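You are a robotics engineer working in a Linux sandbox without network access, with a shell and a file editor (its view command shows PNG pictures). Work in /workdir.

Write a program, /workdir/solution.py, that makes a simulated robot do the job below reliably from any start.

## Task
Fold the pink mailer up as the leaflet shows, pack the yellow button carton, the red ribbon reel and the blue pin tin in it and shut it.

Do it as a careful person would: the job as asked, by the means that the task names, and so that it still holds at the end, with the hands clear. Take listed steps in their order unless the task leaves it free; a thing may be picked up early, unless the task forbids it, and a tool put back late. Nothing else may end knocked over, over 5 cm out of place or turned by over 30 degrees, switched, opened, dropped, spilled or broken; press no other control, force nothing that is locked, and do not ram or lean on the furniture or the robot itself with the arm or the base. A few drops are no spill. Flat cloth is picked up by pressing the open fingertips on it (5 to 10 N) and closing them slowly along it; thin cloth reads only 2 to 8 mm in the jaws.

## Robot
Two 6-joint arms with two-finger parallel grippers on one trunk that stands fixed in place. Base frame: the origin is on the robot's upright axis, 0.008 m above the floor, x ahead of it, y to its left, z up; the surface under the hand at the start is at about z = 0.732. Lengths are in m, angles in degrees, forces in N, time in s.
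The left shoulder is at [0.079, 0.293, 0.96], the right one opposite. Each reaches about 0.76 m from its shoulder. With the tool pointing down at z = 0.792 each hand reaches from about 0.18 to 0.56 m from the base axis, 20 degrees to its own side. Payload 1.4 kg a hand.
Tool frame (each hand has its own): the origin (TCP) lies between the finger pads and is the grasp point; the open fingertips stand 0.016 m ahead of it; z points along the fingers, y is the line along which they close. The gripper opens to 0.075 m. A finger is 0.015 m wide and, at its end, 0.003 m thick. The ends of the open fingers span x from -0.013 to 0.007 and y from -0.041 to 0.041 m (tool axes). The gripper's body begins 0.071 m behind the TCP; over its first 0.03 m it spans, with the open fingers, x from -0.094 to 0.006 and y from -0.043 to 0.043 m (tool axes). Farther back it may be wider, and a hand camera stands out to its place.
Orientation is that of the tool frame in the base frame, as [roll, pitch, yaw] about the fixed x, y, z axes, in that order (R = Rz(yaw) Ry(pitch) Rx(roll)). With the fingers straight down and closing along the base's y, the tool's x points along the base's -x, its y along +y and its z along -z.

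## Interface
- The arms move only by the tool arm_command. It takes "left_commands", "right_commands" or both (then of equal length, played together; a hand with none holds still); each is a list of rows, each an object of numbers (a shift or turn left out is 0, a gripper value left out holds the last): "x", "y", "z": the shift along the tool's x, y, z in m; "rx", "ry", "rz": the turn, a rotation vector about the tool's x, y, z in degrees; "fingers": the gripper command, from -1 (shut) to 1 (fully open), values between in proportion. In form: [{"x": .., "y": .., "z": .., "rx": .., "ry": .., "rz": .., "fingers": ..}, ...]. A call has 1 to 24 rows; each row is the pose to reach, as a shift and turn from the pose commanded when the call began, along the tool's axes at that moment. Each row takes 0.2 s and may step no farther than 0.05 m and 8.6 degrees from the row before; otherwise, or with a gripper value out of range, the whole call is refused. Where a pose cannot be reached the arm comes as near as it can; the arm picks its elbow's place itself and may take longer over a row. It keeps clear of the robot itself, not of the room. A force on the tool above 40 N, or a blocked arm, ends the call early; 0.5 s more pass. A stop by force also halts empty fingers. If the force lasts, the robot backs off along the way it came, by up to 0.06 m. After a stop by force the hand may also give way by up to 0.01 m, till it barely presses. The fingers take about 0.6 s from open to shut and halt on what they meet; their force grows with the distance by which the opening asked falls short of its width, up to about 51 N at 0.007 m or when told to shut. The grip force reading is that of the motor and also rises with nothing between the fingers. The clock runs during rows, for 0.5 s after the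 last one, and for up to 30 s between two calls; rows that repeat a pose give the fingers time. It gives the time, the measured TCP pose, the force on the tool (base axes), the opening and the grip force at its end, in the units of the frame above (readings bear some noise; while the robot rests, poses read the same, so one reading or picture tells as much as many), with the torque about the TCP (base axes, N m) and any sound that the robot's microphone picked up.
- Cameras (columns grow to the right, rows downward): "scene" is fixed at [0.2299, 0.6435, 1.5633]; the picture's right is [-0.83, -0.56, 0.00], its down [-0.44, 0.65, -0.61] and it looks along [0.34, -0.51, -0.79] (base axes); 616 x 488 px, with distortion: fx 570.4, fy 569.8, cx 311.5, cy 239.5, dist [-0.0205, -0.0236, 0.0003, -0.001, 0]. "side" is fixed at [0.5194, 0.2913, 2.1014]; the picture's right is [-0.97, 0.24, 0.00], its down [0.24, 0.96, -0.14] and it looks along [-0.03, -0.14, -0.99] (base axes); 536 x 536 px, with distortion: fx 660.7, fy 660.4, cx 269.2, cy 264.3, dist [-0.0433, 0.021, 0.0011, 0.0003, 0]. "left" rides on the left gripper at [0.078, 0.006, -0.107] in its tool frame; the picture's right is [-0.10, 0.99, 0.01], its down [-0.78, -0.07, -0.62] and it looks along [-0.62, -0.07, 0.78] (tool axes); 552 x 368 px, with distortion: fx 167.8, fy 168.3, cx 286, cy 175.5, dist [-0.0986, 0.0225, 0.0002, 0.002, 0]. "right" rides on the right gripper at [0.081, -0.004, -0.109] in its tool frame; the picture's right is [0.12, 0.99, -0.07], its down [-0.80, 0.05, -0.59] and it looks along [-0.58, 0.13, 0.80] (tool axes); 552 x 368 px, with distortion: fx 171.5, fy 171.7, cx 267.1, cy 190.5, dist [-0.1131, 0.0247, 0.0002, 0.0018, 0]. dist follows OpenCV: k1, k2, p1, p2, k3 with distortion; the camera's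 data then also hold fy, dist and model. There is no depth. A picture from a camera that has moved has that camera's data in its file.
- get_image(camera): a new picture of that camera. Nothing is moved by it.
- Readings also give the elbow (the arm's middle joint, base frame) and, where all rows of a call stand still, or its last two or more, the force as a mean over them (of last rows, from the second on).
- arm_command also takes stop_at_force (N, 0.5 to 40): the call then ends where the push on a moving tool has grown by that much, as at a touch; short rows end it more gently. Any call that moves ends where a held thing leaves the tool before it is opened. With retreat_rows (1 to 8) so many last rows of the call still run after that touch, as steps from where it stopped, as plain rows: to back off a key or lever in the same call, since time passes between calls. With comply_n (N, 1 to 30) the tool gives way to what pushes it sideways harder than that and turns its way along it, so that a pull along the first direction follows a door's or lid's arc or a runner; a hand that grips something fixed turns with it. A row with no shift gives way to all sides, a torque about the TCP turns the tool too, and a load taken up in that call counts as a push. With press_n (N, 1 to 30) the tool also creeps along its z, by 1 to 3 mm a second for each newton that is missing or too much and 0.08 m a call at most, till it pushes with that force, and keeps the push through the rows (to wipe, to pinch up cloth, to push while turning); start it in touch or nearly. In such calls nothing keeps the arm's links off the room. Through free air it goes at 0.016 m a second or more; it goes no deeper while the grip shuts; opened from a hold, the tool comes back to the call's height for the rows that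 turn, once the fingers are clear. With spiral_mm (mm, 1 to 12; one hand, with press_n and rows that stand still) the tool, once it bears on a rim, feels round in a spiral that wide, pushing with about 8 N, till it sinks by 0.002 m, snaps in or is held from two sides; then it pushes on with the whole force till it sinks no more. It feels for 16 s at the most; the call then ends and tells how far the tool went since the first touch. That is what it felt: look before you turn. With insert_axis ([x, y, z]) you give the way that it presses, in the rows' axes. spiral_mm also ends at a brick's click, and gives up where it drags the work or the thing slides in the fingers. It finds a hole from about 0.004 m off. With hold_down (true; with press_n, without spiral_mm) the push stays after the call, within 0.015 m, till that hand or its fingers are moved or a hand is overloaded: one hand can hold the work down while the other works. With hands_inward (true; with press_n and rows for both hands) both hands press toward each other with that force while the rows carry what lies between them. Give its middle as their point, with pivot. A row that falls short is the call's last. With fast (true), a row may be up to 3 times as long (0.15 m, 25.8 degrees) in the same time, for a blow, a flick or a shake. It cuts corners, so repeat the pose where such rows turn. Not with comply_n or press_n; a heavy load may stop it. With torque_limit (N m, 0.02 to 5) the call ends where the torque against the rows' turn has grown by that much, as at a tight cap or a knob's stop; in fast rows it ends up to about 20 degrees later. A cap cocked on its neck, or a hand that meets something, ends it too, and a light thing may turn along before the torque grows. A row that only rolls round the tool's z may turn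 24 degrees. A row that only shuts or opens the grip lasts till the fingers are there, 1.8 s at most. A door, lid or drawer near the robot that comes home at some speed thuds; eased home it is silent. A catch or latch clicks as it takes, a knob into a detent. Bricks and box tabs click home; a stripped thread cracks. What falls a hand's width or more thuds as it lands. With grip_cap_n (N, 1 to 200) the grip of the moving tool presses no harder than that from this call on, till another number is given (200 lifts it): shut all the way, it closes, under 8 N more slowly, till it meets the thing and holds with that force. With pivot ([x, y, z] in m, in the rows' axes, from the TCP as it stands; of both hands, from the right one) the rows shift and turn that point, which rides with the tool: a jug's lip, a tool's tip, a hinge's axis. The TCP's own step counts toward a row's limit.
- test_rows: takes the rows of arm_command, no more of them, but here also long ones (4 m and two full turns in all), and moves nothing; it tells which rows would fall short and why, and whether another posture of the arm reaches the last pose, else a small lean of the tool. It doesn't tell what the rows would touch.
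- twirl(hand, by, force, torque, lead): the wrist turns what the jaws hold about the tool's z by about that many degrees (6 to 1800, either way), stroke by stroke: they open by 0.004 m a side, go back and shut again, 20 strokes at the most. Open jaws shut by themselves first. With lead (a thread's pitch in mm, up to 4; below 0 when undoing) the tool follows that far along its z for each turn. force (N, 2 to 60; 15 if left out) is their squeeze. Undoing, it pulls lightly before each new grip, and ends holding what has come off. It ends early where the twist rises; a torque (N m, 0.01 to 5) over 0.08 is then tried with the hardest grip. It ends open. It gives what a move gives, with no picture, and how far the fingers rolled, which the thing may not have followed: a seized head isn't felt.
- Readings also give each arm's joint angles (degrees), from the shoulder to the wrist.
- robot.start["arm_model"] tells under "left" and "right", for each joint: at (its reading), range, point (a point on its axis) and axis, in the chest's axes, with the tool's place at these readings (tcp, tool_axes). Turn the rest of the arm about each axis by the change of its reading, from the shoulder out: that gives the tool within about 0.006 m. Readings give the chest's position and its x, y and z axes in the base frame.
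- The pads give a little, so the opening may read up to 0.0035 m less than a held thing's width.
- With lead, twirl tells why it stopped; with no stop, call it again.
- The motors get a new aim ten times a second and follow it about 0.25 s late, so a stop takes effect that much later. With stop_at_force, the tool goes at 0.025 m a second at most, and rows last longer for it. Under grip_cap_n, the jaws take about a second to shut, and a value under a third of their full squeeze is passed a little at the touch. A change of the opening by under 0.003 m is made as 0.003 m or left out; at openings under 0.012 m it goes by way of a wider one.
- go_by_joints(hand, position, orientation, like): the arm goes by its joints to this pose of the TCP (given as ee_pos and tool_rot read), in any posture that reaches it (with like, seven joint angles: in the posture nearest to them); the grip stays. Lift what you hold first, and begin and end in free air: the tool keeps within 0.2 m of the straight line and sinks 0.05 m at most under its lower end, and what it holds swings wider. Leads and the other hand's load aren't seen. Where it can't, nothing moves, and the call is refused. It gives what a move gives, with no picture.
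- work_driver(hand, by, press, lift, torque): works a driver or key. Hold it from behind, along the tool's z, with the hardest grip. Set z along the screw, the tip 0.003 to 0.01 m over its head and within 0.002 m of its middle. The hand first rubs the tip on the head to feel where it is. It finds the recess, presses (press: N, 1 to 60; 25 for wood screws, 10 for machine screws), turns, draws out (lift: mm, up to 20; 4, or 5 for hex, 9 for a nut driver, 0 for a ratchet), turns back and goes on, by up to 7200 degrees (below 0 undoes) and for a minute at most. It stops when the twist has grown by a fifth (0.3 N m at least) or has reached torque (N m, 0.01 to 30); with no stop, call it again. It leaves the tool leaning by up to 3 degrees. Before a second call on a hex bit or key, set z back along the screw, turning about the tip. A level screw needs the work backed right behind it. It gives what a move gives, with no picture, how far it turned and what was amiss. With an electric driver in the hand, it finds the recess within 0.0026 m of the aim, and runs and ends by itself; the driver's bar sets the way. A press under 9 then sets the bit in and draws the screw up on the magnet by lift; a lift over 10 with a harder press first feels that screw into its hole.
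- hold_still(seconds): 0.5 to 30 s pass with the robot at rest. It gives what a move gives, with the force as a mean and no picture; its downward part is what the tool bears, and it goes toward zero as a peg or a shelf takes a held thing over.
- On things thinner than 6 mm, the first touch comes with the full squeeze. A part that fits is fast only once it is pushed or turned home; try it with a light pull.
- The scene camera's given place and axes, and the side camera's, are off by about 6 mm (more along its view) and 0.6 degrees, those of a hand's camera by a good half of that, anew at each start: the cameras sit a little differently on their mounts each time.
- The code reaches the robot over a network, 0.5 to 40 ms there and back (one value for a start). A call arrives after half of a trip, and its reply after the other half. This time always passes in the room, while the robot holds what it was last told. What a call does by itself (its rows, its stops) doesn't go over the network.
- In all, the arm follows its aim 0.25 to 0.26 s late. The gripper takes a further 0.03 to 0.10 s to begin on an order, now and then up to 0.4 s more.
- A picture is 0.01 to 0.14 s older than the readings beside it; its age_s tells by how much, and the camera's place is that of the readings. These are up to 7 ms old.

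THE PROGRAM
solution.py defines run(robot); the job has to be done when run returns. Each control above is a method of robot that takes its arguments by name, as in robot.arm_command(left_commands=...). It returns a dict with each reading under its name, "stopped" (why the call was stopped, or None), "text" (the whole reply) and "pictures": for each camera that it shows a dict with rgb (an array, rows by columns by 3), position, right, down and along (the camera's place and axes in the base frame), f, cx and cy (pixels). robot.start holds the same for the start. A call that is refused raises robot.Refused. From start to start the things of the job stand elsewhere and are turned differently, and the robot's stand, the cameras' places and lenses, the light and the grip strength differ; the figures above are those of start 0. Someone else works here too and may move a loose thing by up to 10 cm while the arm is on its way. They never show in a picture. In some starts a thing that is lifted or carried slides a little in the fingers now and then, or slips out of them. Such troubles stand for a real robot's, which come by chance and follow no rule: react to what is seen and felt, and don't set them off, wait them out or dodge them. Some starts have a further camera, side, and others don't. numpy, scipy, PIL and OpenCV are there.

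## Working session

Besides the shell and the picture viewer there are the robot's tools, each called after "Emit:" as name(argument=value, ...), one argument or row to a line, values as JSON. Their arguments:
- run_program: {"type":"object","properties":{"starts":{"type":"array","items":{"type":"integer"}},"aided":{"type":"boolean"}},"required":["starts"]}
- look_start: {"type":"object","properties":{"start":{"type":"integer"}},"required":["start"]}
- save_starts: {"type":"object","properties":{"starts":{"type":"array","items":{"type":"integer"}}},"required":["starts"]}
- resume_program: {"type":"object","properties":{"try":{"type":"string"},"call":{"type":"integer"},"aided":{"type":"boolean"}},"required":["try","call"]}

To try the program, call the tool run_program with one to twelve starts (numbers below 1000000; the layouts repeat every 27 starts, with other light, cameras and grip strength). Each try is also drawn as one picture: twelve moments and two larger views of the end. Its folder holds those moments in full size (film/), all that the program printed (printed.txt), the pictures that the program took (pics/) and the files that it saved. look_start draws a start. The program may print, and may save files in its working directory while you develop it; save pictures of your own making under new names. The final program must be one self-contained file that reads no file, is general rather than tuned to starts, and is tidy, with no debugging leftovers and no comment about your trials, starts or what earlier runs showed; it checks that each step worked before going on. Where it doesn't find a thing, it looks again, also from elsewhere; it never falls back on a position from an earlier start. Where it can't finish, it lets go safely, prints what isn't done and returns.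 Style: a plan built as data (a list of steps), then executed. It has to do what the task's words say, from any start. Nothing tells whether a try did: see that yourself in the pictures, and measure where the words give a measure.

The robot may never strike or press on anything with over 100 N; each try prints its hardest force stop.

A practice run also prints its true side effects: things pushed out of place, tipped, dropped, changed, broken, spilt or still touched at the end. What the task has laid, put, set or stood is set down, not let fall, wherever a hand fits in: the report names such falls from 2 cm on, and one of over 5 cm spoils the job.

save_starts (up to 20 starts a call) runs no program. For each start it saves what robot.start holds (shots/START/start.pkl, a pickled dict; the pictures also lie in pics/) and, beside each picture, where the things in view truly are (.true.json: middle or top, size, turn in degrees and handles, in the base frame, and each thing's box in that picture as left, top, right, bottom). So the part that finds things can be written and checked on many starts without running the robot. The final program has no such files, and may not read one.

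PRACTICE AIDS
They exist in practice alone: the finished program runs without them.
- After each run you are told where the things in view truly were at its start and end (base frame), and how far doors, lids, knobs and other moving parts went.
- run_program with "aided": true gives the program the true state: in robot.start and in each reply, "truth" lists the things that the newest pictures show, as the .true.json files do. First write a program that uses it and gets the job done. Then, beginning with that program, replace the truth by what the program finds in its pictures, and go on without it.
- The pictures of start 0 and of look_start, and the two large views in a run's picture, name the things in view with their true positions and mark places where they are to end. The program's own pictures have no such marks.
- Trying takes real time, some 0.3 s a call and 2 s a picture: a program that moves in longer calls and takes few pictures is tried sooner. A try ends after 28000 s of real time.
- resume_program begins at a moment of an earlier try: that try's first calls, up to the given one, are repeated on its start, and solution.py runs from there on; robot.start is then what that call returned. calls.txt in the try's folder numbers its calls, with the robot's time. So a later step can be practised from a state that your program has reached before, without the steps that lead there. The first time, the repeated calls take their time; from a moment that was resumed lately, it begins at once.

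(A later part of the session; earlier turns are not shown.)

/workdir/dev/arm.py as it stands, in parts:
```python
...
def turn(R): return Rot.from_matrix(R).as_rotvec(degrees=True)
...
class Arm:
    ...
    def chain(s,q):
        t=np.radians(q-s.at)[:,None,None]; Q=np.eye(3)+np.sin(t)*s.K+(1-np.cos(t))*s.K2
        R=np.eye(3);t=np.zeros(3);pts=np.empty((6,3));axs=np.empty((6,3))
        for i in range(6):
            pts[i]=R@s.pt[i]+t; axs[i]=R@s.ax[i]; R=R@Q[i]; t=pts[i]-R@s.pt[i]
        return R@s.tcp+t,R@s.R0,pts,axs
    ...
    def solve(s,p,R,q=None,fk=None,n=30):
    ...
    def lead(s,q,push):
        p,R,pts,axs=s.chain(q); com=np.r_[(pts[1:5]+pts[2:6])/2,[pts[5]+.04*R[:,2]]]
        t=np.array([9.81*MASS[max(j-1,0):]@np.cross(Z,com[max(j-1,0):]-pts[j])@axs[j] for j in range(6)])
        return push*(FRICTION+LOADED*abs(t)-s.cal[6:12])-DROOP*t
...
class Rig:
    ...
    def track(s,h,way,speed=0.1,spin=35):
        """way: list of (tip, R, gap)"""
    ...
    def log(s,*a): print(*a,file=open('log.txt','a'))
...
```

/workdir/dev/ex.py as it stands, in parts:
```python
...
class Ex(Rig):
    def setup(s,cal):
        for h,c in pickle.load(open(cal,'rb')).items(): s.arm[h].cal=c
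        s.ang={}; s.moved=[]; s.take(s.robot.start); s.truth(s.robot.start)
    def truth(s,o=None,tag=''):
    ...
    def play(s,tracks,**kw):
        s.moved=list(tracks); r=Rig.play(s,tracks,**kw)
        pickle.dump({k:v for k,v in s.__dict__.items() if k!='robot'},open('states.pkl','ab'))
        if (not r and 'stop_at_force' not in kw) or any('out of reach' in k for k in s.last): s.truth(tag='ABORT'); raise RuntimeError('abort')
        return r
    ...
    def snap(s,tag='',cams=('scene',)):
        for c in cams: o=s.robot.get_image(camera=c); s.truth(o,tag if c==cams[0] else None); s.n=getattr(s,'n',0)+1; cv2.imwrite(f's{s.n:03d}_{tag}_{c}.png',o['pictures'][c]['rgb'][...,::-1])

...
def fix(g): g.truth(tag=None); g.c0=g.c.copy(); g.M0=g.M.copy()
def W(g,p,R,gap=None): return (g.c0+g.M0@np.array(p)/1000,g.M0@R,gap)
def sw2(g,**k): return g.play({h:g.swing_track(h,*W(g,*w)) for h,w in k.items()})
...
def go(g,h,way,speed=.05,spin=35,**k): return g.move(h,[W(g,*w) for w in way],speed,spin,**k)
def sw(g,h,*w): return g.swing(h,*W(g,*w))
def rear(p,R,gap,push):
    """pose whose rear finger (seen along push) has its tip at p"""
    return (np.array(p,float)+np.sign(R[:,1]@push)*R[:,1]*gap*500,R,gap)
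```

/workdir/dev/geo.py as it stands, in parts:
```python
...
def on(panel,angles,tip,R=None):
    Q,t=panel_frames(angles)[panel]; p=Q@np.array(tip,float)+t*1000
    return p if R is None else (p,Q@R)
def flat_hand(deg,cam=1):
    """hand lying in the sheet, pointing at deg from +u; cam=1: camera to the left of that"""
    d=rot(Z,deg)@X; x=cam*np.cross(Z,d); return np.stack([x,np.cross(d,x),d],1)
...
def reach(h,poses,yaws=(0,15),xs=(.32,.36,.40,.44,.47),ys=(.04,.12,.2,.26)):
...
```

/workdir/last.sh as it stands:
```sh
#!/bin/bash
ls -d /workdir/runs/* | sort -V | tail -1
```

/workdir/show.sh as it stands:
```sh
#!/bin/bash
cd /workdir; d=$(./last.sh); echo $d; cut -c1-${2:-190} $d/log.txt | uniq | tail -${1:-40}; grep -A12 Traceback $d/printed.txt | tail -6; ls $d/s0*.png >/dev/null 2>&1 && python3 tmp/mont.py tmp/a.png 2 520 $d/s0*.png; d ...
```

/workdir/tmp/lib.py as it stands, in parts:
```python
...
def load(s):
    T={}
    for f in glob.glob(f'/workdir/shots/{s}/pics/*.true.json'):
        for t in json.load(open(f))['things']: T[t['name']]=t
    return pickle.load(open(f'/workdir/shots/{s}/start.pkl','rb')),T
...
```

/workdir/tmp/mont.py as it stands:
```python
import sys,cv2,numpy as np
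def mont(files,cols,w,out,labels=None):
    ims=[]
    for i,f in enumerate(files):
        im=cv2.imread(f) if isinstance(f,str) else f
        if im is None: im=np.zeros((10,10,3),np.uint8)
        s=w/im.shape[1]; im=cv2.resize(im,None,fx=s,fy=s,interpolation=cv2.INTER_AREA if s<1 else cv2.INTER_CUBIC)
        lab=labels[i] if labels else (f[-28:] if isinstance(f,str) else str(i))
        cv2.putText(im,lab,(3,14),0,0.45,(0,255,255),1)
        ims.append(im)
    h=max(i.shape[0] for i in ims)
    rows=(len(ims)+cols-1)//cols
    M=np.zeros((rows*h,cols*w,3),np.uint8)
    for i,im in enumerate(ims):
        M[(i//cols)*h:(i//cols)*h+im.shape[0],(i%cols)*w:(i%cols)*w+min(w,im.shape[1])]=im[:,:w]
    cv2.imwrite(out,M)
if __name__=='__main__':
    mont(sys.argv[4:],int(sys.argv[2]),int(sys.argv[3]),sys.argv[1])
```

```bash
cd /workdir && cat tmp/lib.py tmp/flatfit.py tmp/offcal.py; python3 tmp/mont.py tmp/a.png 3 440 shots/{2,23,13,20,3,7}/pics/*side.png
```

```text
import json,glob,pickle,numpy as np,cv2
def load(s):
    T={}
    for f in glob.glob(f'/workdir/shots/{s}/pics/*.true.json'):
        for t in json.load(open(f))['things']: T[t['name']]=t
    return pickle.load(open(f'/workdir/shots/{s}/start.pkl','rb')),T
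def project(cam,P):
    d=np.asarray(P,float)-np.asarray(cam['position'])
    z=d@np.asarray(cam['along']); x=d@np.asarray(cam['right'])/z; y=d@np.asarray(cam['down'])/z
    k1,k2,p1,p2,k3=cam.get('dist',[0]*5)
    r=x*x+y*y; g=1+k1*r+k2*r*r+k3*r**3
    xd=x*g+2*p1*x*y+p2*(r+2*x*x); yd=y*g+p1*(r+2*y*y)+2*p2*x*y
    return np.stack([cam['f']*xd+cam['cx'],cam.get('fy',cam['f'])*yd+cam['cy']],-1)
import sys; sys.path[:0]=['/workdir/tmp','/workdir/dev']
import pickle
from kin import *; from model import *; from mont import mont
NM,SP,SN,FREE,SLIT=edge_samples(0.003)
k=FREE; NM,SP,SN,SLIT=NM[k],SP[k]+[0,0,HALF],SN[k],SLIT[k]
def measure(cam,P,N,rng):
    im=cv2.GaussianBlur(cam['rgb'].astype(np.float32),(0,0),0.6)
    q=project(cam,P); T=project(cam,P+0.001*np.cross([0,0,1],N))-q; o=project(cam,P+0.001*N)-q
    n=np.c_[T[:,1],-T[:,0]]; n/=np.linalg.norm(n,axis=1)[:,None]+1e-9; sc=(n*o).sum(1); n*=np.sign(sc)[:,None]
    t=np.arange(-rng-3,rng+3.01,0.5); pr=sample(im,q[:,None]+t[None,:,None]*n[:,None])
    ins=pr[:,:-12]; outs=pr[:,12:]; g=pr[:,5:-7,0]-pr[:,7:-5,0]; t=t[6:-6]
    ok=(ins[...,0]>1.08*ins[...,1])&(ins[...,2]>0.93*ins[...,1])&(outs[...,1]>1.08*outs[...,0])&(outs[...,1]>45)
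    s=g*ok; i=np.clip(s.argmax(1),1,len(t)-2); r=np.arange(len(q))
    a,b,c=g[r,i-1],g[r,i],g[r,i+1]; d=t[i]+0.5*np.clip(0.5*(a-c)/(a-2*b+c-1e-6),-1,1)
    H,W=im.shape[:2]; good=(s[r,i]>8)&(q[:,0]>3)&(q[:,0]<W-4)&(q[:,1]>3)&(q[:,1]<H-4)
    return q+d[:,None]*n,n,good,np.abs(sc)
def fit(cam,P,N):
    R,p=camR(cam),np.array(cam['position'])
    for rng in (30,24,16,12,8,5,3,3,2):
        m,n,good,sc=measure(moved(cam,R,p),P,N,rng)
        for it in range(3):
            f=lambda x:((project(moved(cam,Rot.from_rotvec(x[:3]).as_matrix()@R,p+x[3:]),P[good])-m[good])*n[good]).sum(1)
            r=f(np.zeros(6)); J=np.stack([(f(e*1e-5)-r)/1e-5 for e in np.eye(6)],1); w=1/(1+(r/(rng/5))**2)
            x=-np.linalg.solve(J.T@(J*w[:,None])+np.diag([1e3]*3+[1e4]*3)*rng,J.T@(w*r)); R=Rot.from_rotvec(x[:3]).as_matrix()@R; p=p+x[3:]
    res=np.full(len(P),np.nan); res[good]=-r/sc[good]
    return R,p,good.sum(),np.median(np.abs(r)),np.where(sc>0.7,res,np.nan),np.linalg.inv(J.T@(J*w[:,None])+np.eye(6))
def mailer_truth(tr):
    T={t['name']:t for t in tr}; c=np.array(T['pink mailer']['centre']); a=T['pink mailer']['yaw']+90
    return rot([0,0,1],a),c
if __name__=='__main__':
  np.set_printoptions(precision=1,suppress=True,linewidth=200); allres=[];data={};ims=[]
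  for st in (7,11):
    s,out=pickle.load(open(f'runs/005_start{st}/out.pkl','rb')); RM,c=mailer_truth(s['truth']); P=SP@RM.T+c; N=SN@RM.T
    for i,r in enumerate(out):
        if 'pic' not in r or (st==11 and i>168): continue
        cam=r['pic']; R,p,n,med,res,C=fit(cam,P,N); h=r['h']; R0=camR(cam)
        dR=R@R0.T; tcp=np.array(r['o'][h+'_ee_pos']); tt=p+dR@(tcp-cam['position'])
        if i%4==0: print(st,h,n,round(med,2),Rot.from_matrix(dR).as_rotvec(degrees=True),1000*(tt-tcp))
        if n>100 and med<0.6: allres.append(res); data.setdefault((st,h),[]).append((r['o'],cam,R,p,C,r['p'],r['R']))
        im=cam['rgb'][...,::-1].copy()
        for q in project(moved(cam,R,p),P): cv2.circle(im,(int(q[0]+.5),int(q[1]+.5)),0,(255,0,0),-1)
        ims.append(im)
  pickle.dump(data,open('tmp/cal.pkl','wb')); print({k:len(v) for k,v in data.items()})
  import warnings; warnings.simplefilter('ignore')
  m=np.nanmedian(allres,0); 
  im=np.full((1300,1450,3),255,np.uint8); f=lambda p:(int(725-p[1]*3000),int(910-p[0]*3000))
  for k,v in PANELS.items(): cv2.polylines(im,[np.array([f(p) for p in v[3]])],True,(150,150,150))
  for p,n,d in zip(SP,SN,m):
      if np.isfinite(d): cv2.line(im,f(p),f(p+n*d*0.01),(0,0,255))
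  cv2.imwrite('tmp/a.png',im)
import sys; sys.path[:0]=['/workdir/tmp','/workdir/dev']
import pickle
from arm import *
np.set_printoptions(precision=2,suppress=True,linewidth=200)
data=pickle.load(open('tmp/cal.pkl','rb')); out={}
s,_=pickle.load(open('runs/005_start7/out.pkl','rb'))
for h in('left','right'):
    a=Arm(s,h); obs=[]
    for o,cam,R,p,C,pc,Rc in data[7,h]:
        q=np.array(o[h+'_joint angles'])[JOINTS]; qc,_=a.solve(pc,Rc,q,a.chain); Rt=Rm(o[h+'_tool_rot']); pt=np.array(o[h+'_ee_pos'])
        W=np.linalg.cholesky(np.linalg.inv(C*.3+np.diag([1e-5]*3+[5e-7]*3))).T
        obs.append((q,np.clip(qc-q,-.5,.5)*2,Rt.T@camR(cam),Rt.T@(cam['position']-pt),R,p,W))
    print(calibrate(a,obs),a.cal); out[h]=a.cal
pickle.dump(out,open('tmp/cal7.pkl','wb'))
```

View /workdir/tmp/a.png

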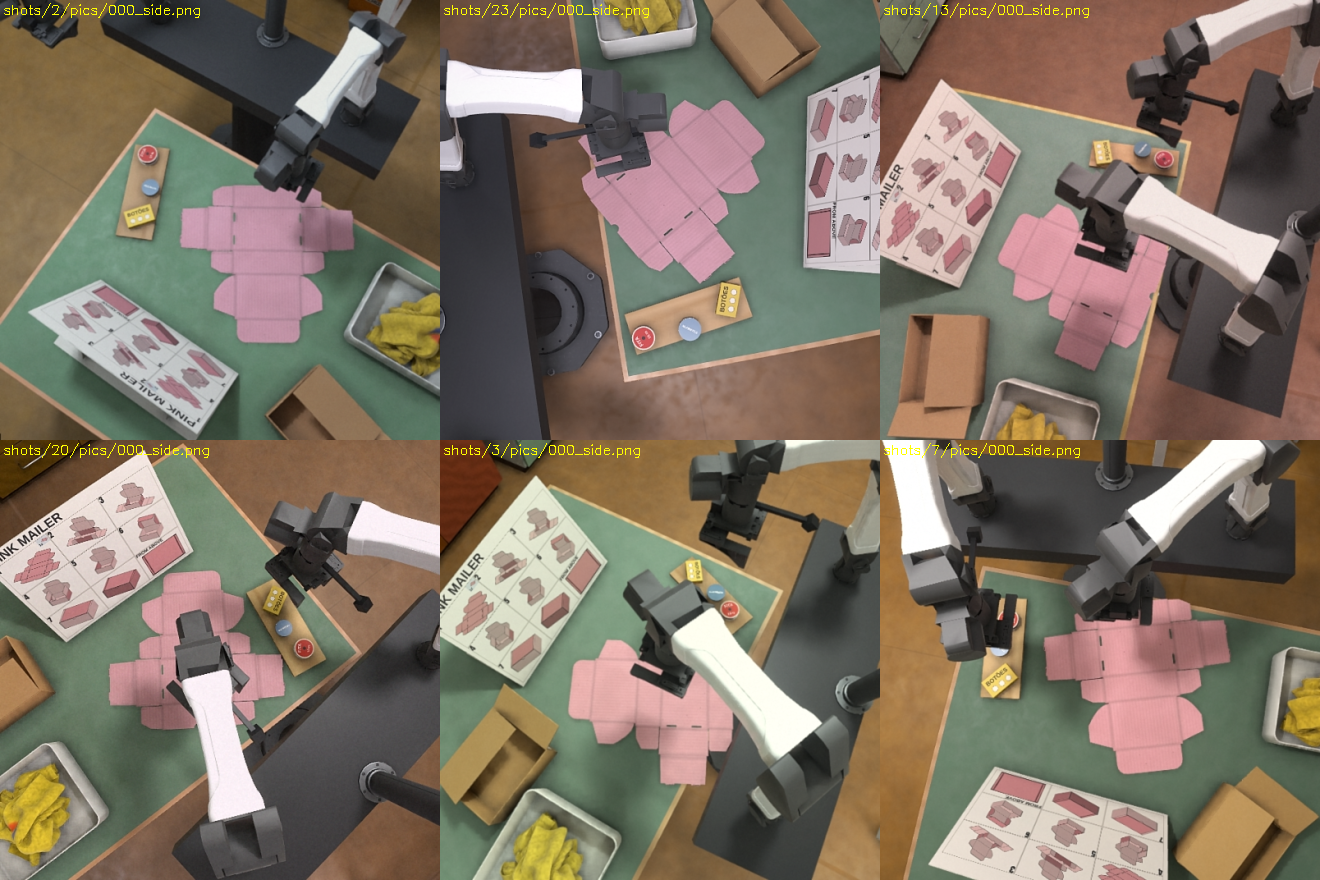

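```bash
cd /workdir && cat > tmp/r.py <<'E'
import sys; sys.path[:0]=['/workdir/dev']
from geo import *
def G(th,lam,eps,v=108,u=100,cam=1): return on('bearR',dict(back=th,bearR=eps),(u,-v,0),flat_hand(180-lam,cam))
for cam in(1,-1):
  for l0 in (90,105):
    print('cam',cam,'l0',l0)
    reach('right',[G(*a,cam=cam) for a in((0,l0,45),(20,l0-8,42),(45,75,32),(70,65,15),(90,62,2),(115,62,0),(135,62,-12),(155,62,-22))],yaws=(-25,-10,5),xs=(.32,.36,.40,.44),ys=(.04,.14,.24))
E
python3 tmp/r.py; python3 - <<'E'
import sys; sys.path[:0]=['/workdir/dev','/workdir/tmp']
from lib import *
for s in range(27):
    st,T=load(s); m=T['pink mailer']; c=np.array(m['centre'])
    print(s,(c[:2]*1000).round(),round(m['yaw']+90),*[f"{k.split()[-1]}{((np.array(t.get('centre',t.get('top')))-c)[:2]*1000).round().astype(int)}{round(t.get('yaw',0))}" for k,t in sorted(T.items()) if not any(w in k for w in('mailer','carton','reel','tin'))])
E
```

```text
cam 1 l0 90
y 0.04    56@7:4    14@7:4        ok        ok |    21@7:4        ok        ok        ok |        ok        ok        ok      9@0: |
y 0.14     x0.14     x0.17        ok        ok |     x0.18        ok        ok        ok |        ok        ok        ok     25@0: |
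y 0.24     x0.14     x0.18        ok        ok |        ok        ok        ok        ok |        ok        ok     24@0:     53@0: |
cam 1 l0 105
y 0.04    56@7:4    14@7:4        ok        ok |    21@7:4        ok        ok        ok |        ok        ok        ok        ok |
y 0.14     x0.14     x0.17        ok        ok |     x0.18        ok        ok        ok |        ok        ok        ok        ok |
y 0.24     x0.14     x0.18        ok        ok |        ok        ok        ok        ok |        ok        ok        ok 401@7:234 |
cam -1 l0 90
y 0.04 402@3:346    409@7: 721@7:12346 758@7:2346 |   380@4:6  398@7:12  464@5:46  590@7:46 |   588@6:6   600@6:6   609@6:6   618@6:6 |
y 0.14  339@4:46 451@7:346   579@7:1  521@7:46 |   416@7:6   548@6:1  559@7:46   561@7:6 |  571@7:46   591@7:6   617@7:6   626@7:6 |
y 0.24   458@7:6   470@7:6   481@7:6   489@7:6 |  508@7:46   518@7:6   527@7:6   535@7:6 |   558@7:6   568@7:6   577@7:6   586@7:6 |
cam -1 l0 105
y 0.04 402@3:346    409@7: 721@7:12346 758@7:2346 |   380@4:6  398@7:12  464@5:46  590@7:46 |   588@6:6   600@6:6   609@6:6   618@6:6 |
y 0.14  339@4:46 451@7:346   579@7:1  521@7:46 |   416@7:6   548@6:1  559@7:46   561@7:6 |  571@7:46   591@7:6   617@7:6   626@7:6 |
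y 0.24   458@7:6   470@7:6   481@7:6   489@7:6 |  508@7:46   518@7:6   527@7:6   535@7:6 |   558@7:6   568@7:6   577@7:6   586@7:6 |
0 [378. 192.] -12 board[  51 -304]-83
1 [348. 169.] 24 board[ 135 -289]96
2 [405. 257.] 31
3 [313. 127.] 23 board[  46 -281]-115
4 [410. 110.] -6 board[  62 -345]-87
5 [387. 133.] -10 board[  -5 -290]110
6 [451. 136.] 17
7 [348.  94.] 11 board[  25 -326]-87
8 [358. 214.] -21 board[  31 -281]-87
9 [430. 134.] 3
10 [402. 138.] -14 board[  19 -285]-62
11 [331. 151.] -1
12 [373.  41.] 16
13 [364. 246.] -3 board[  45 -351]-78
14 [328. 175.] 11 board[  93 -283]-89
15 [366. 208.] 11 board[  77 -315]-100
16 [389. 140.] 6 board[  30 -304]-90
17 [374.  52.] 25
18 [429. 195.] -11
19 [379. 203.] -12 board[ 127 -261]-74
20 [413. 133.] -41 board[ -60 -268]-105
21 [468.  69.] 10 board[  21 -279]-91
22 [341.  90.] -21 board[  78 -314]-90
23 [468. 202.] 30
24 [472. 167.] -1
25 [401. 124.] -4
26 [465.  47.] -13
```

```bash
cd /workdir && cat > solution.py <<'E'
import sys; sys.path[:0]=['/workdir/dev']
from ex import *
ori=geo.ori
def run(robot):
    g=Ex(robot); g.setup('/workdir/tmp/cal7.pkl'); fix(g)
    D=ori(0,0,0)
    sw(g,'left',(20,0,40),D,.075); go(g,'left',[((20,0,8),D),((20,0,-6),D)]); g.truth(tag='press')
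    g.c0=np.array([.365,.094,g.c0[2]]); g.M0=np.eye(3)
    go(g,'left',[((20,0,-6),D)],.03,15); g.truth(tag='drag'); go(g,'left',[((20,0,40),D)]); g.truth(tag='up'); fix(g)
    P=lambda v,w,lean=25,gap=.03:rear((90,-v,w),ori(0,8,lean),gap,Y)
    L=ori(-90,0,-10)
    sw2(g,right=P(155,50),left=((10,175,40),L,.075))
    go(g,'left',[((10,175,10),L),((10,175,-15),L)]); g.truth(tag='hold')
    for k in range(3):
        go(g,'right',[P(152,12),P(150,-6),P(124,-6)])
        go(g,'right',[P(124,6),P(122,14),P(119,22),P(115,30),P(110,36),P(104,42),P(100,47)],.025); g.truth(tag='47')
        go(g,'right',[P(130,45,30,.05),P(152,22,40,.05),P(150,6,45,.05)],.08); g.truth(tag='out')
        if g.ang.get('bearR',0)>15: break
    else: return
    def G(th,lam,eps,gap=0,v=108): return (*on('bearR',dict(back=th,bearR=eps),(103,-v,0),flat_hand(180-lam)),gap)
    go(g,'right',[P(130,7,45,.05),P(113,7,45,.04),G(0,98,45,.005),G(0,98,45,0)],.03,grip_cap_n=25); g.truth(tag='pinch'); g.log(g.arm['right'].width)
    if g.arm['right'].width<.001: return
    for a in((20,90,42),(45,75,32),(70,65,15),(90,62,2),(115,62,0)):
        go(g,'right',[G(*a)],spin=25); g.truth(tag=str(a))
        if abs(g.yaw)>15: return
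    g.snap('a',('scene','left'))
    for th,eps,gap in((130,-10,.01),(142,-17,.014),(152,-22,.017)):
        p,_=on('back',dict(back=th),(105,-106,-2),np.eye(3)); R=G(th,62,eps)[1]
        go(g,'right',[rear(p,R,gap,-Z)],spin=25); g.truth(tag=str(th))
    g.snap('b',('scene','left'))
E
```

```text
(no output)
```

Emit:
run_program(
  starts=[7],
  aided=true,
)

```text
start 7: the program ran to its end; ended at 36 s after 22 calls; force stops 0; side effects: notions mailer right back ear is still touched; notions mailer left inner is still touched; notions mailer right dust is still touched; notions mailer left dust is still touched; picture: runs/029_start7/film.png
truly, at the start (base frame, m): pink mailer middle [0.348, 0.094, 0.741], turned -79.0 degrees; yellow button carton middle [0.457, -0.227, 0.757], turned 136.0 degrees; pink mailer inside top [0.352, 0.095, 0.742], turned -79.0 degrees; red ribbon reel middle [0.307, -0.225, 0.758], turned 7.0 degrees; blue pin tin middle [0.376, -0.238, 0.756], turned 52.0 degrees; pink mailer front wall middle [0.259, 0.077, 0.741], turned to 0.0 degrees (shut 90.0, open 0.0); pink mailer right front ear middle [0.283, -0.037, 0.741], turned to -0.0 degrees (shut 90.0, open 0.0); notions board middle [0.373, -0.232, 0.744], turned -87.0 degrees; pink mailer right outer wall middle [0.372, -0.028, 0.741], turned to -0.0 degrees (shut 90.0, open 0.0); pink mailer right wall top middle [0.379, -0.063, 0.741], turned to 0.0 degrees (shut 90.0, open 0.0); pink mailer right inner wall middle [0.385, -0.096, 0.741], turned to 0.0 degrees (shut 90.0, open 0.0); pink mailer left front ear middle [0.237, 0.191, 0.741], turned to -0.0 degrees (shut 90.0, open 0.0); pink mailer back wall middle [0.437, 0.112, 0.741], turned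 to -0.0 degrees (shut 90.0, open 0.0); pink mailer left outer wall middle [0.323, 0.217, 0.741], turned to -0.0 degrees (shut 90.0, open 0.0); pink mailer right back ear middle [0.458, -0.002, 0.741], turned to 0.0 degrees (shut 90.0, open 0.0); pink mailer left wall top middle [0.316, 0.251, 0.741], turned to 0.0 degrees (shut 90.0, open 0.0)
truly, at the end (base frame, m): pink mailer middle [0.348, 0.091, 0.743], turned -79.0 degrees; yellow button carton middle [0.457, -0.227, 0.757], turned 136.0 degrees; pink mailer inside top [0.351, 0.092, 0.744], turned -79.0 degrees; red ribbon reel middle [0.307, -0.225, 0.758], turned 7.0 degrees; blue pin tin middle [0.376, -0.238, 0.756], turned 52.0 degrees; pink mailer right back ear middle [0.407, -0.015, 0.767], turned to 0.8 degrees (shut 90.0, open 0.0); pink mailer left inner wall middle [0.311, 0.282, 0.741], turned to 0.4 degrees (shut 90.0, open 0.0); pink mailer left wall top middle [0.317, 0.248, 0.741], turned to -0.3 degrees (shut 90.0, open 0.0); pink mailer right outer wall middle [0.371, -0.031, 0.744], turned to -2.1 degrees (shut 90.0, open 0.0); pink mailer right wall top middle [0.378, -0.066, 0.743], turned to -0.0 degrees (shut 90.0, open 0.0); pink mailer left outer wall middle [0.324, 0.214, 0.741], turned to 1.1 degrees (shut 90.0, open 0.0); pink mailer left back ear middle [0.364, 0.213, 0.763], turned to -1.4 degrees (shut 90.0, open 0.0); pink mailer right inner wall middle [0.384, -0.099, 0.743], turned to -0.0 degrees (shut 90.0, open 0.0); pink mailer right lid wing middle [0.337, -0.012, 0.829], turned to 33.8 degrees (shut 90.0, open 0.0); pink mailer left front ear middle [0.238, 0.188, 0.741], turned to 1.4 degrees (shut 90.0, open 0.0); pink mailer left lid wing middle [0.328, 0.181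, 0.847], turned to -70.1 degrees (shut 90.0, open 0.0)
truly, parts that move: pink mailer front wall turns from 90 (shut) to 0 (open) degrees: 0 at the start, 0 to 0 on the way, 0 at the end; pink mailer right front ear turns from 90 (shut) to 0 (open) degrees: -0 at the start, -0 to -0 on the way, 0 at the end; pink mailer right outer wall turns from 90 (shut) to 0 (open) degrees: -0 at the start, -2.1 to -0 on the way, -2.1 at the end; pink mailer right wall top turns from 90 (shut) to 0 (open) degrees: 0 at the start, 0 to 0 on the way, -0 at the end; pink mailer right inner wall turns from 90 (shut) to 0 (open) degrees: 0 at the start, 0 to 0 on the way, -0 at the end; pink mailer left front ear turns from 90 (shut) to 0 (open) degrees: -0 at the start, -0 to 3.6 on the way, 1.4 at the end; pink mailer back wall turns from 90 (shut) to 0 (open) degrees: -0 at the start, -0.2 to 117 on the way, 117 at the end; pink mailer left outer wall turns from 90 (shut) to 0 (open) degrees: -0 at the start, -0.1 to 3.9 on the way, 1.1 at the end
```

```bash
cd /workdir && ./show.sh
```

```text
/workdir/runs/029_start7
 @0.0 c 348,94,741 11,0  |
press @3.3 c 348,94,741 11,0  | l 21,2,-0 e1,2,6 F-1,1,6
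drag @4.6 c 349,92,741 11,0  | l 28,1,-1 e-7,6,5 F-3,3,5
up @6.1 c 349,92,741 11,0  | l 37,-7,42 e1,-2,2 F0,-0,-1
hold @10.8 c 349,92,741 11,0  | l 12,175,1 e2,0,16 F-1,3,25
47 @16.8 c 349,92,741 11,0 bearR=64 | r 94,-98,56 e4,-11,3 F-0,-1,1
out @18.3 c 349,92,741 11,0 bearR=28 | r 89,-136,20 e-1,-4,-4 F0,-0,1
pinch @22.7 c 349,92,741 11,0 bearR=44 | r 103,-101,14 e0,2,1 F-2,1,0
0.0024
(20, 90, 42) @24.1 c 349,92,748 11,3 back=10 bearR=38 fearL=1 outerL=2 | r 100,-101,26 e4,2,7 F5,3,-1
(45, 75, 32) @25.6 c 349,92,748 11,4 back=32 bearL=1 bearR=30 fearL=4 outerL=4 | r 88,-103,38 e5,2,7 F6,1,-1
(70, 65, 15) @27.3 c 349,92,747 11,4 back=66 bearL=-2 bearR=14 fearL=3 outerL=4 | r 70,-107,43 e0,1,6 F3,1,-0
(90, 62, 2) @28.8 c 349,92,747 11,4 back=83 bearL=-4 bearR=5 fearL=3 outerL=4 | r 62,-108,45 e3,-0,7 F6,-1,-1
(115, 62, 0) @30.6 c 348,92,746 11,3 back=113 bearL=-2 bearR=3 fearL=2 outerL=2 | r 42,-109,39 e1,-1,5 F3,-2,-0
a @30.6 c 348,92,746 11,3 back=113 bearL=-2 bearR=3 fearL=2 outerL=2 | r 42,-109,39 e1,-1,5 F3,-2,-0
130 @32.8 c 348,92,747 11,3 back=117 bearL=-3 bearR=4 fearL=2 outerL=2 outerR=-2 wingR=15 | r 40,-112,37 e12,-5,9 F4,-4,0
142 @34.0 c 348,91,745 11,3 bearL=-3 bearR=4 fearL=2 outerL=3 outerR=-2 wingL=-71 wingR=25 | r 37,-114,33 e16,-7,12 F2,-6,4
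152 @35.7 c 348,91,743 11,1 bearL=-1 fearL=1 outerL=1 outerR=-2 wingL=-70 wingR=34 | r 33,-117,26 e17,-8,11 F2,-6,4
b @35.7 c 348,91,743 11,1 bearL=-1 fearL=1 outerL=1 outerR=-2 wingL=-70 wingR=34 | r 33,-117,26 e17,-8,11 F2,-6,4
11:07
```

View /workdir/tmp/a.png

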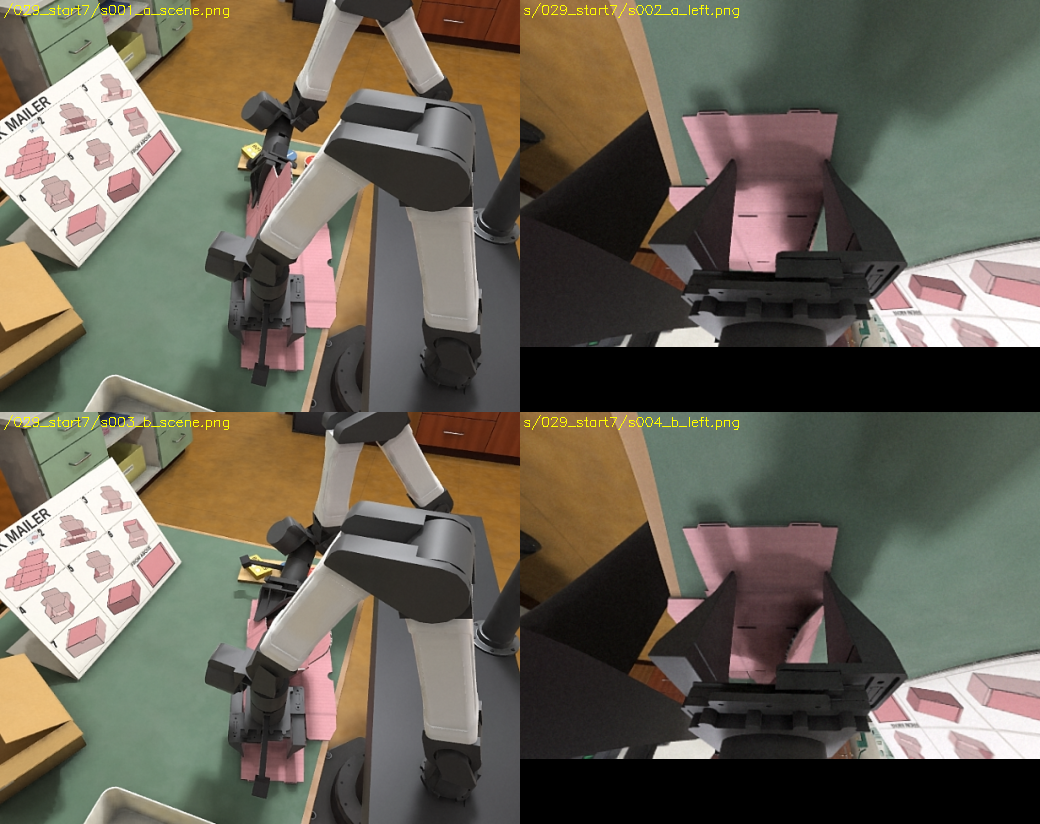

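```bash
cd /workdir && cat > solution.py <<'E'
import sys; sys.path[:0]=['/workdir/dev']
from ex import *
ori=geo.ori
def go2(g,speed=.05,spin=35,**k): return g.play({h:g.track(h,[W(g,*w) for w in way],speed,spin) for h,way in k.items()})
def run(robot):
    g=Ex(robot); g.setup('/workdir/tmp/cal7.pkl'); fix(g)
    def D(w): return dict(left=((0,125,w),ori(0,10,-15),0),right=((0,-125,w),ori(0,10,15),0))
    def Dl(*ws): return {h:[D(w)[h] for w in ws] for h in g.arm}
    for x,yaw in((.375,-8),(.365,5)):
        sw2(g,**D(30)); go2(g,**Dl(8,-7)); g.truth(tag='press')
        g.c0=np.array([x,.094,g.c0[2]]); g.M0=rot(Z,yaw)
        go2(g,.03,10,**Dl(-7)); g.truth(tag='drag'); go2(g,**Dl(30)); g.truth(tag='up'); fix(g)
    P=lambda v,w,lean=25,gap=.03:rear((90,-v,w),ori(0,8,lean),gap,Y)
    L=ori(0,0,-35)
    sw2(g,right=P(155,50),left=((-15,142,40),L,0))
    go(g,'left',[((-15,142,8),L),((-15,136,-28),L)]); g.truth(tag='hold')
    for k in range(3):
        go(g,'right',[P(152,12),P(150,-6),P(124,-6)])
        go(g,'right',[P(124,6),P(122,14),P(119,22),P(115,30),P(110,36),P(104,42),P(100,47)],.025); g.truth(tag='47')
        go(g,'right',[P(130,45,30,.05),P(152,22,40,.05),P(150,6,45,.05)],.08); g.truth(tag='out')
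        if g.ang.get('bearR',0)>15: break
    else: return
    def G(th,lam,eps,gap=0,v=108): return (*on('bearR',dict(back=th,bearR=eps),(103,-v,0),flat_hand(180-lam)),gap)
    go(g,'right',[P(130,7,45,.05),P(113,7,45,.04),G(0,98,45,.005),G(0,98,45,0)],.03,grip_cap_n=40); g.truth(tag='pinch'); g.log(g.arm['right'].width)
    if g.arm['right'].width<.001: return
    for a in((20,90,42),(45,75,32),(70,65,15),(90,62,2),(115,62,0)):
        go(g,'right',[G(*a)],spin=25); g.truth(tag=str(a))
        if abs(g.yaw)>15: return
    g.snap('a',('scene','left'))
    for th,eps,gap in((130,-10,.01),(142,-17,.014),(152,-22,.017),(165,-32,.02)):
        p,_=on('back',dict(back=th),(105,-106,-2),np.eye(3)); R=G(th,62,eps)[1]
        go(g,'right',[rear(p,R,gap,-Z)],spin=25); g.truth(tag=str(th))
    g.snap('b',('scene','left'))
E
```

```text
(no output)
```

Emit:
run_program(
  starts=[7],
  aided=true,
)

```text
start 7: the program ran to its end; ended at 40 s after 19 calls; force stops 0; side effects: notions mailer right back ear is still touched; notions mailer left side is still touched; picture: runs/030_start7/film.png
truly, at the start (base frame, m): pink mailer middle [0.348, 0.094, 0.741], turned -79.0 degrees; yellow button carton middle [0.457, -0.227, 0.757], turned 136.0 degrees; pink mailer inside top [0.352, 0.095, 0.742], turned -79.0 degrees; red ribbon reel middle [0.307, -0.225, 0.758], turned 7.0 degrees; blue pin tin middle [0.376, -0.238, 0.756], turned 52.0 degrees; pink mailer front wall middle [0.259, 0.077, 0.741], turned to 0.0 degrees (shut 90.0, open 0.0); pink mailer right front ear middle [0.283, -0.037, 0.741], turned to -0.0 degrees (shut 90.0, open 0.0); notions board middle [0.373, -0.232, 0.744], turned -87.0 degrees; pink mailer right outer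 wall middle [0.372, -0.028, 0.741], turned to -0.0 degrees (shut 90.0, open 0.0); pink mailer right wall top middle [0.379, -0.063, 0.741], turned to 0.0 degrees (shut 90.0, open 0.0); pink mailer right inner wall middle [0.385, -0.096, 0.741], turned to 0.0 degrees (shut 90.0, open 0.0); pink mailer left front ear middle [0.237, 0.191, 0.741], turned to -0.0 degrees (shut 90.0, open 0.0); pink mailer back wall middle [0.437, 0.112, 0.741], turned to -0.0 degrees (shut 90.0, open 0.0); pink mailer left outer wall middle [0.323, 0.217, 0.741], turned to -0.0 degrees (shut 90.0, open 0.0); pink mailer right back ear middle [0.458, -0.002, 0.741], turned to 0.0 degrees (shut 90.0, open 0.0); pink mailer left wall top middle [0.316, 0.251, 0.741], turned to 0.0 degrees (shut 90.0, open 0.0)
truly, at the end (base frame, m): pink mailer middle [0.366, 0.076, 0.741], turned -82.0 degrees; yellow button carton middle [0.457, -0.227, 0.757], turned 136.0 degrees; pink mailer inside top [0.37, 0.076, 0.743], turned -82.0 degrees; red ribbon reel middle [0.307, -0.225, 0.758], turned 7.0 degrees; blue pin tin middle [0.376, -0.238, 0.756], turned 52.0 degrees; pink mailer left wall top middle [0.343, 0.234, 0.741], turned to 0.3 degrees (shut 90.0, open 0.0); pink mailer left outer wall middle [0.348, 0.199, 0.741], turned to -0.0 degrees (shut 90.0, open 0.0); pink mailer right back ear middle [0.471, -0.026, 0.741], turned to -0.0 degrees (shut 90.0, open 0.0); pink mailer left inner wall middle [0.338, 0.268, 0.741], turned to -0.0 degrees (shut 90.0, open 0.0); pink mailer right outer wall middle [0.384, -0.048, 0.741], turned to -0.0 degrees (shut 90.0, open 0.0); pink mailer left front ear middle [0.261, 0.178, 0.741], turned to 0.0 degrees (shut 90.0, open 0.0); pink mailer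 right wall top middle [0.389, -0.082, 0.741], turned to 0.0 degrees (shut 90.0, open 0.0); pink mailer right inner wall middle [0.394, -0.116, 0.741], turned to -0.0 degrees (shut 90.0, open 0.0); pink mailer right lid wing middle [0.56, -0.003, 0.741], turned to 0.0 degrees (shut 90.0, open 0.0); pink mailer left back ear middle [0.438, 0.204, 0.741], turned to 0.0 degrees (shut 90.0, open 0.0); pink mailer back wall middle [0.456, 0.089, 0.741], turned to -0.0 degrees (shut 90.0, open 0.0)
truly, parts that move: pink mailer front wall turns from 90 (shut) to 0 (open) degrees: 0 at the start, 0 to 0 on the way, 0 at the end; pink mailer right front ear turns from 90 (shut) to 0 (open) degrees: -0 at the start, -0 to -0 on the way, 0 at the end; pink mailer right outer wall turns from 90 (shut) to 0 (open) degrees: -0 at the start, -0 to -0 on the way, -0 at the end; pink mailer right wall top turns from 90 (shut) to 0 (open) degrees: 0 at the start, 0 to 0 on the way, 0 at the end; pink mailer right inner wall turns from 90 (shut) to 0 (open) degrees: 0 at the start, 0 to 0 on the way, -0 at the end; pink mailer left front ear turns from 90 (shut) to 0 (open) degrees: -0 at the start, -0 to -0 on the way, 0 at the end; pink mailer back wall turns from 90 (shut) to 0 (open) degrees: -0 at the start, -0 to -0 on the way, -0 at the end; pink mailer left outer wall turns from 90 (shut) to 0 (open) degrees: -0 at the start, -0 to -0 on the way, -0 at the end
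```

```bash
cd /workdir && ./show.sh
```

```text
/workdir/runs/030_start7
 @0.0 c 348,94,741 11,0  |
press @4.1 c 348,94,741 11,0  | l 2,124,0 e2,-1,7 F-1,3,16 r 1,-124,2 e1,1,9 F0,-3,9
drag @7.0 c 357,95,741 7,0  | l 10,122,-1 e-40,4,6 F-6,2,8 r -1,-124,3 e14,-0,10 F4,-0,2
up @8.4 c 359,95,741 6,0  | l 47,114,33 e1,-5,3 F-0,-1,-2 r -11,-125,30 e3,-1,0 F-0,-1,-2
press @11.3 c 359,95,741 6,0  | l 2,125,1 e2,-0,8 F-2,2,11 r 0,-124,2 e0,1,9 F-1,-2,8
drag @12.3 c 359,95,741 6,0  | l 2,124,0 e-6,1,7 F-5,3,11 r 1,-124,2 e-3,2,9 F-6,-3,7
up @13.6 c 359,95,741 6,0  | l 9,123,31 e1,-0,1 F-1,-1,-2 r 4,-122,32 e0,4,2 F-0,-0,-2
hold @18.0 c 365,78,741 8,0  | l -13,144,-1 e1,-10,27 F-1,7,18
47 @23.9 c 366,77,741 8,0  | r 85,-69,55 e2,1,2 F-0,-0,-2
out @25.5 c 366,77,741 8,0  | r 80,-120,23 e-1,-3,-1 F0,0,2
47 @31.2 c 366,77,741 8,0  | r 83,-71,55 e1,-0,2 F0,-1,-3
out @32.8 c 366,76,741 8,0  | r 80,-120,23 e-1,-4,-1 F1,-1,2
47 @38.4 c 366,76,741 8,0  | r 82,-70,52 e-0,-0,-1 F0,-1,-2
out @40.0 c 366,76,741 8,0  | r 82,-119,22 e1,-4,-1 F1,-1,3
11:11
```

View /workdir/tmp/a.png

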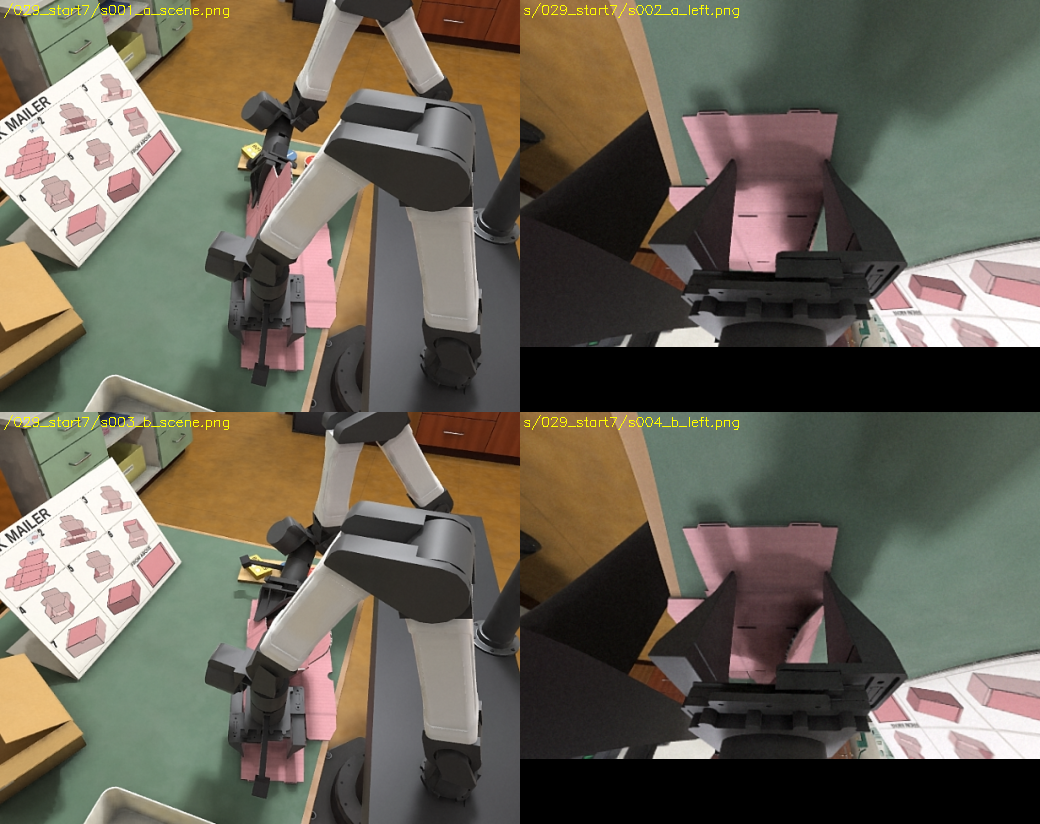

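```bash
cd /workdir && cat > tmp/kp.py <<'E'
import sys,glob,pickle; sys.path[:0]=['/workdir/dev']
from arm import *
np.set_printoptions(precision=2,suppress=True,linewidth=200)
E=[];T=[]
for f in glob.glob('runs/0[23]*/states.pkl'):
    f=open(f,'rb')
    while True:
        try: d=pickle.load(f)
        except EOFError: break
        o=d['last']
        if o['stopped'] or any('reach' in k for k in o): continue
        for h in d['moved']:
            a=d['arm'][h]; qc,e=a.solve(*a.sent,a.q,a.chain); qr,_=a.solve(*a.read,a.q,a.chain)
            p,R,pts,axs=a.chain(qr); tau=np.cross(axs,p-pts)@np.array(o[h+'_wrist_force'])+axs@np.array(o[h+'_torque'])
            E.append(np.radians(qr-qc)); T.append(tau)
E=np.array(E);T=np.array(T); print(len(E))
for j in range(6):
    k=np.polyfit(E[:,j],T[:,j],1); print(j,k,np.std(T[:,j]-np.polyval(k,E[:,j])),np.degrees(abs(E[:,j]).max()))
E
python3 tmp/kp.py
```

```text
534
0 [42.75 -0.13] 0.5727370275300508 3.8403177476995474
1 [10.95 -0.31] 1.4330970772435632 14.587192416034055
2 [ 4.86 -0.04] 1.0226646956340706 16.75585384832229
3 [8.89 0.12] 0.552076968775637 9.67322664385658
4 [10.35  0.03] 0.25449917545259826 7.654761713754802
5 [ 5.95 -0.03] 0.0953797247180584 4.947655335582482
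```

```bash
cd /workdir && cat > tmp/kp.py <<'E'
import sys,glob,pickle; sys.path[:0]=['/workdir/dev']
from arm import *
from scipy.optimize import least_squares
np.set_printoptions(precision=2,suppress=True,linewidth=200)
A=[];B=[];F=[]
for f in glob.glob('runs/0[23]*/states.pkl'):
    f=open(f,'rb')
    while True:
        try: d=pickle.load(f)
        except EOFError: break
        o=d['last']
        if o['stopped'] or any('reach' in k for k in o): break
        for h in d['moved']:
            a=d['arm'][h]; p,R,pts,axs=a.chain(a.q); J=np.r_[np.cross(axs,p-pts).T,axs.T]; w=np.r_[o[h+'_wrist_force'],o[h+'_torque']]
            s=np.r_[1,1,1,.15,.15,.15]*1000
            A.append(J*(J.T@w)*s[:,None]); B.append(np.r_[a.read[0]-a.sent[0],np.radians(turn(a.read[1]@a.sent[1].T))]*s); F.append(w)
A=np.array(A);B=np.array(B);F=np.array(F)
r=least_squares(lambda c:(A@c-B).ravel(),np.ones(6)*.05,loss='soft_l1'); print(1/r.x); e=A@r.x-B
print(np.median(abs(e),0),np.median(abs(B),0)); k=np.linalg.norm(F[:,:3],axis=1)>8; print(k.sum(),np.median(abs(e[k]),0),np.median(abs(B[k]),0))
for i in np.where(k)[0][::12]: print(F[i],B[i].round(),(A@r.x)[i].round())
E
python3 tmp/kp.py
```

```text
[ 85.43  53.1  -89.91  32.84  12.55  17.54]
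[5.07 2.27 4.36 2.51 3.55 0.78] [5.1  4.68 9.64 3.62 3.38 0.94]
58 [3.95 2.75 1.6  2.63 3.78 0.94] [ 5.61 18.29 14.26  7.37  3.98  1.39]
[-0.2   1.7  25.4  -0.16  0.89 -0.13] [ 9.  4. 23.  2. -4. -1.] [-0.  6. 21.  3. -6.  1.]
[-3.3   7.4  19.    0.48 -0.01 -0.01] [-2. 18. 16.  9.  1.  1.] [-1. 18. 14. 12. -2.  1.]
[-1.    9.1   1.2   0.19 -0.02  0.  ] [ -2.  24. -14.  15.   2.   1.] [-4. 23. -8. 17.  1.  1.]
[-2.2  14.7  13.3   0.4  -0.03  0.05] [ 1. 19.  8.  5.  4.  6.] [-1. 16. 10.  8. -3.  5.]
[ 0.7  -3.2   8.6  -0.1   0.05  0.02] [11. -1. 20. -0. -5.  0.] [ 8. -2. 18.  2. -5. -2.]
```

```bash
cd /workdir && cat > tmp/kp.py <<'E'
import sys,glob,pickle; sys.path[:0]=['/workdir/dev']
from arm import *
import matplotlib
E
python3 tmp/kp.py 2>&1 | tail -1; cat > tmp/plot.py <<'E'
import numpy as np,cv2
def plots(items,out='/workdir/tmp/a.png',cols=3,size=330):
    ims=[]
    for name,x,y in items:
        im=np.full((size,size,3),255,np.uint8); x=np.array(x,float); y=np.array(y,float)
        lo=np.array([min(x.min(),0),min(y.min(),0)]); hi=np.array([max(x.max(),0),max(y.max(),0)])
        f=lambda a,b:(int(10+(a-lo[0])/(hi[0]-lo[0]+1e-9)*(size-20)),int(size-10-(b-lo[1])/(hi[1]-lo[1]+1e-9)*(size-30)))
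        cv2.line(im,f(lo[0],0),f(hi[0],0),(200,200,200)); cv2.line(im,f(0,lo[1]),f(0,hi[1]),(200,200,200))
        for a,b in zip(x,y): cv2.circle(im,f(a,b),1,(200,0,0),-1)
        cv2.putText(im,f'{name} x[{lo[0]:.1f},{hi[0]:.1f}] y[{lo[1]:.1f},{hi[1]:.1f}]',(3,13),0,.42,(0,0,0)); ims.append(im)
    while len(ims)%cols: ims.append(ims[0]*0)
    cv2.imwrite(out,np.vstack([np.hstack(ims[i:i+cols]) for i in range(0,len(ims),cols)]))
E
cat > tmp/kp.py <<'E'
import sys,glob,pickle; sys.path[:0]=['/workdir/dev','/workdir/tmp']
from arm import *; from plot import plots
E=[];T=[]
for f in glob.glob('runs/02[5-9]*/states.pkl')+glob.glob('runs/03*/states.pkl'):
    f=open(f,'rb')
    while True:
        try: d=pickle.load(f)
        except EOFError: break
        o=d['last']
        if o['stopped'] or any('reach' in k for k in o): break
        for h in d['moved']:
            a=d['arm'][h]; p,R,pts,axs=a.chain(a.q); tau=np.cross(axs,p-pts)@np.array(o[h+'_wrist_force'])+axs@np.array(o[h+'_torque'])
            E.append(a.q-a.goal-a.lead(a.goal,a.push)); T.append(tau)
E=np.array(E);T=np.array(T); plots([(f'J{j+1}',E[:,j],T[:,j]) for j in range(6)])
E
python3 tmp/kp.py
```

```text
ModuleNotFoundError: No module named 'matplotlib'
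```

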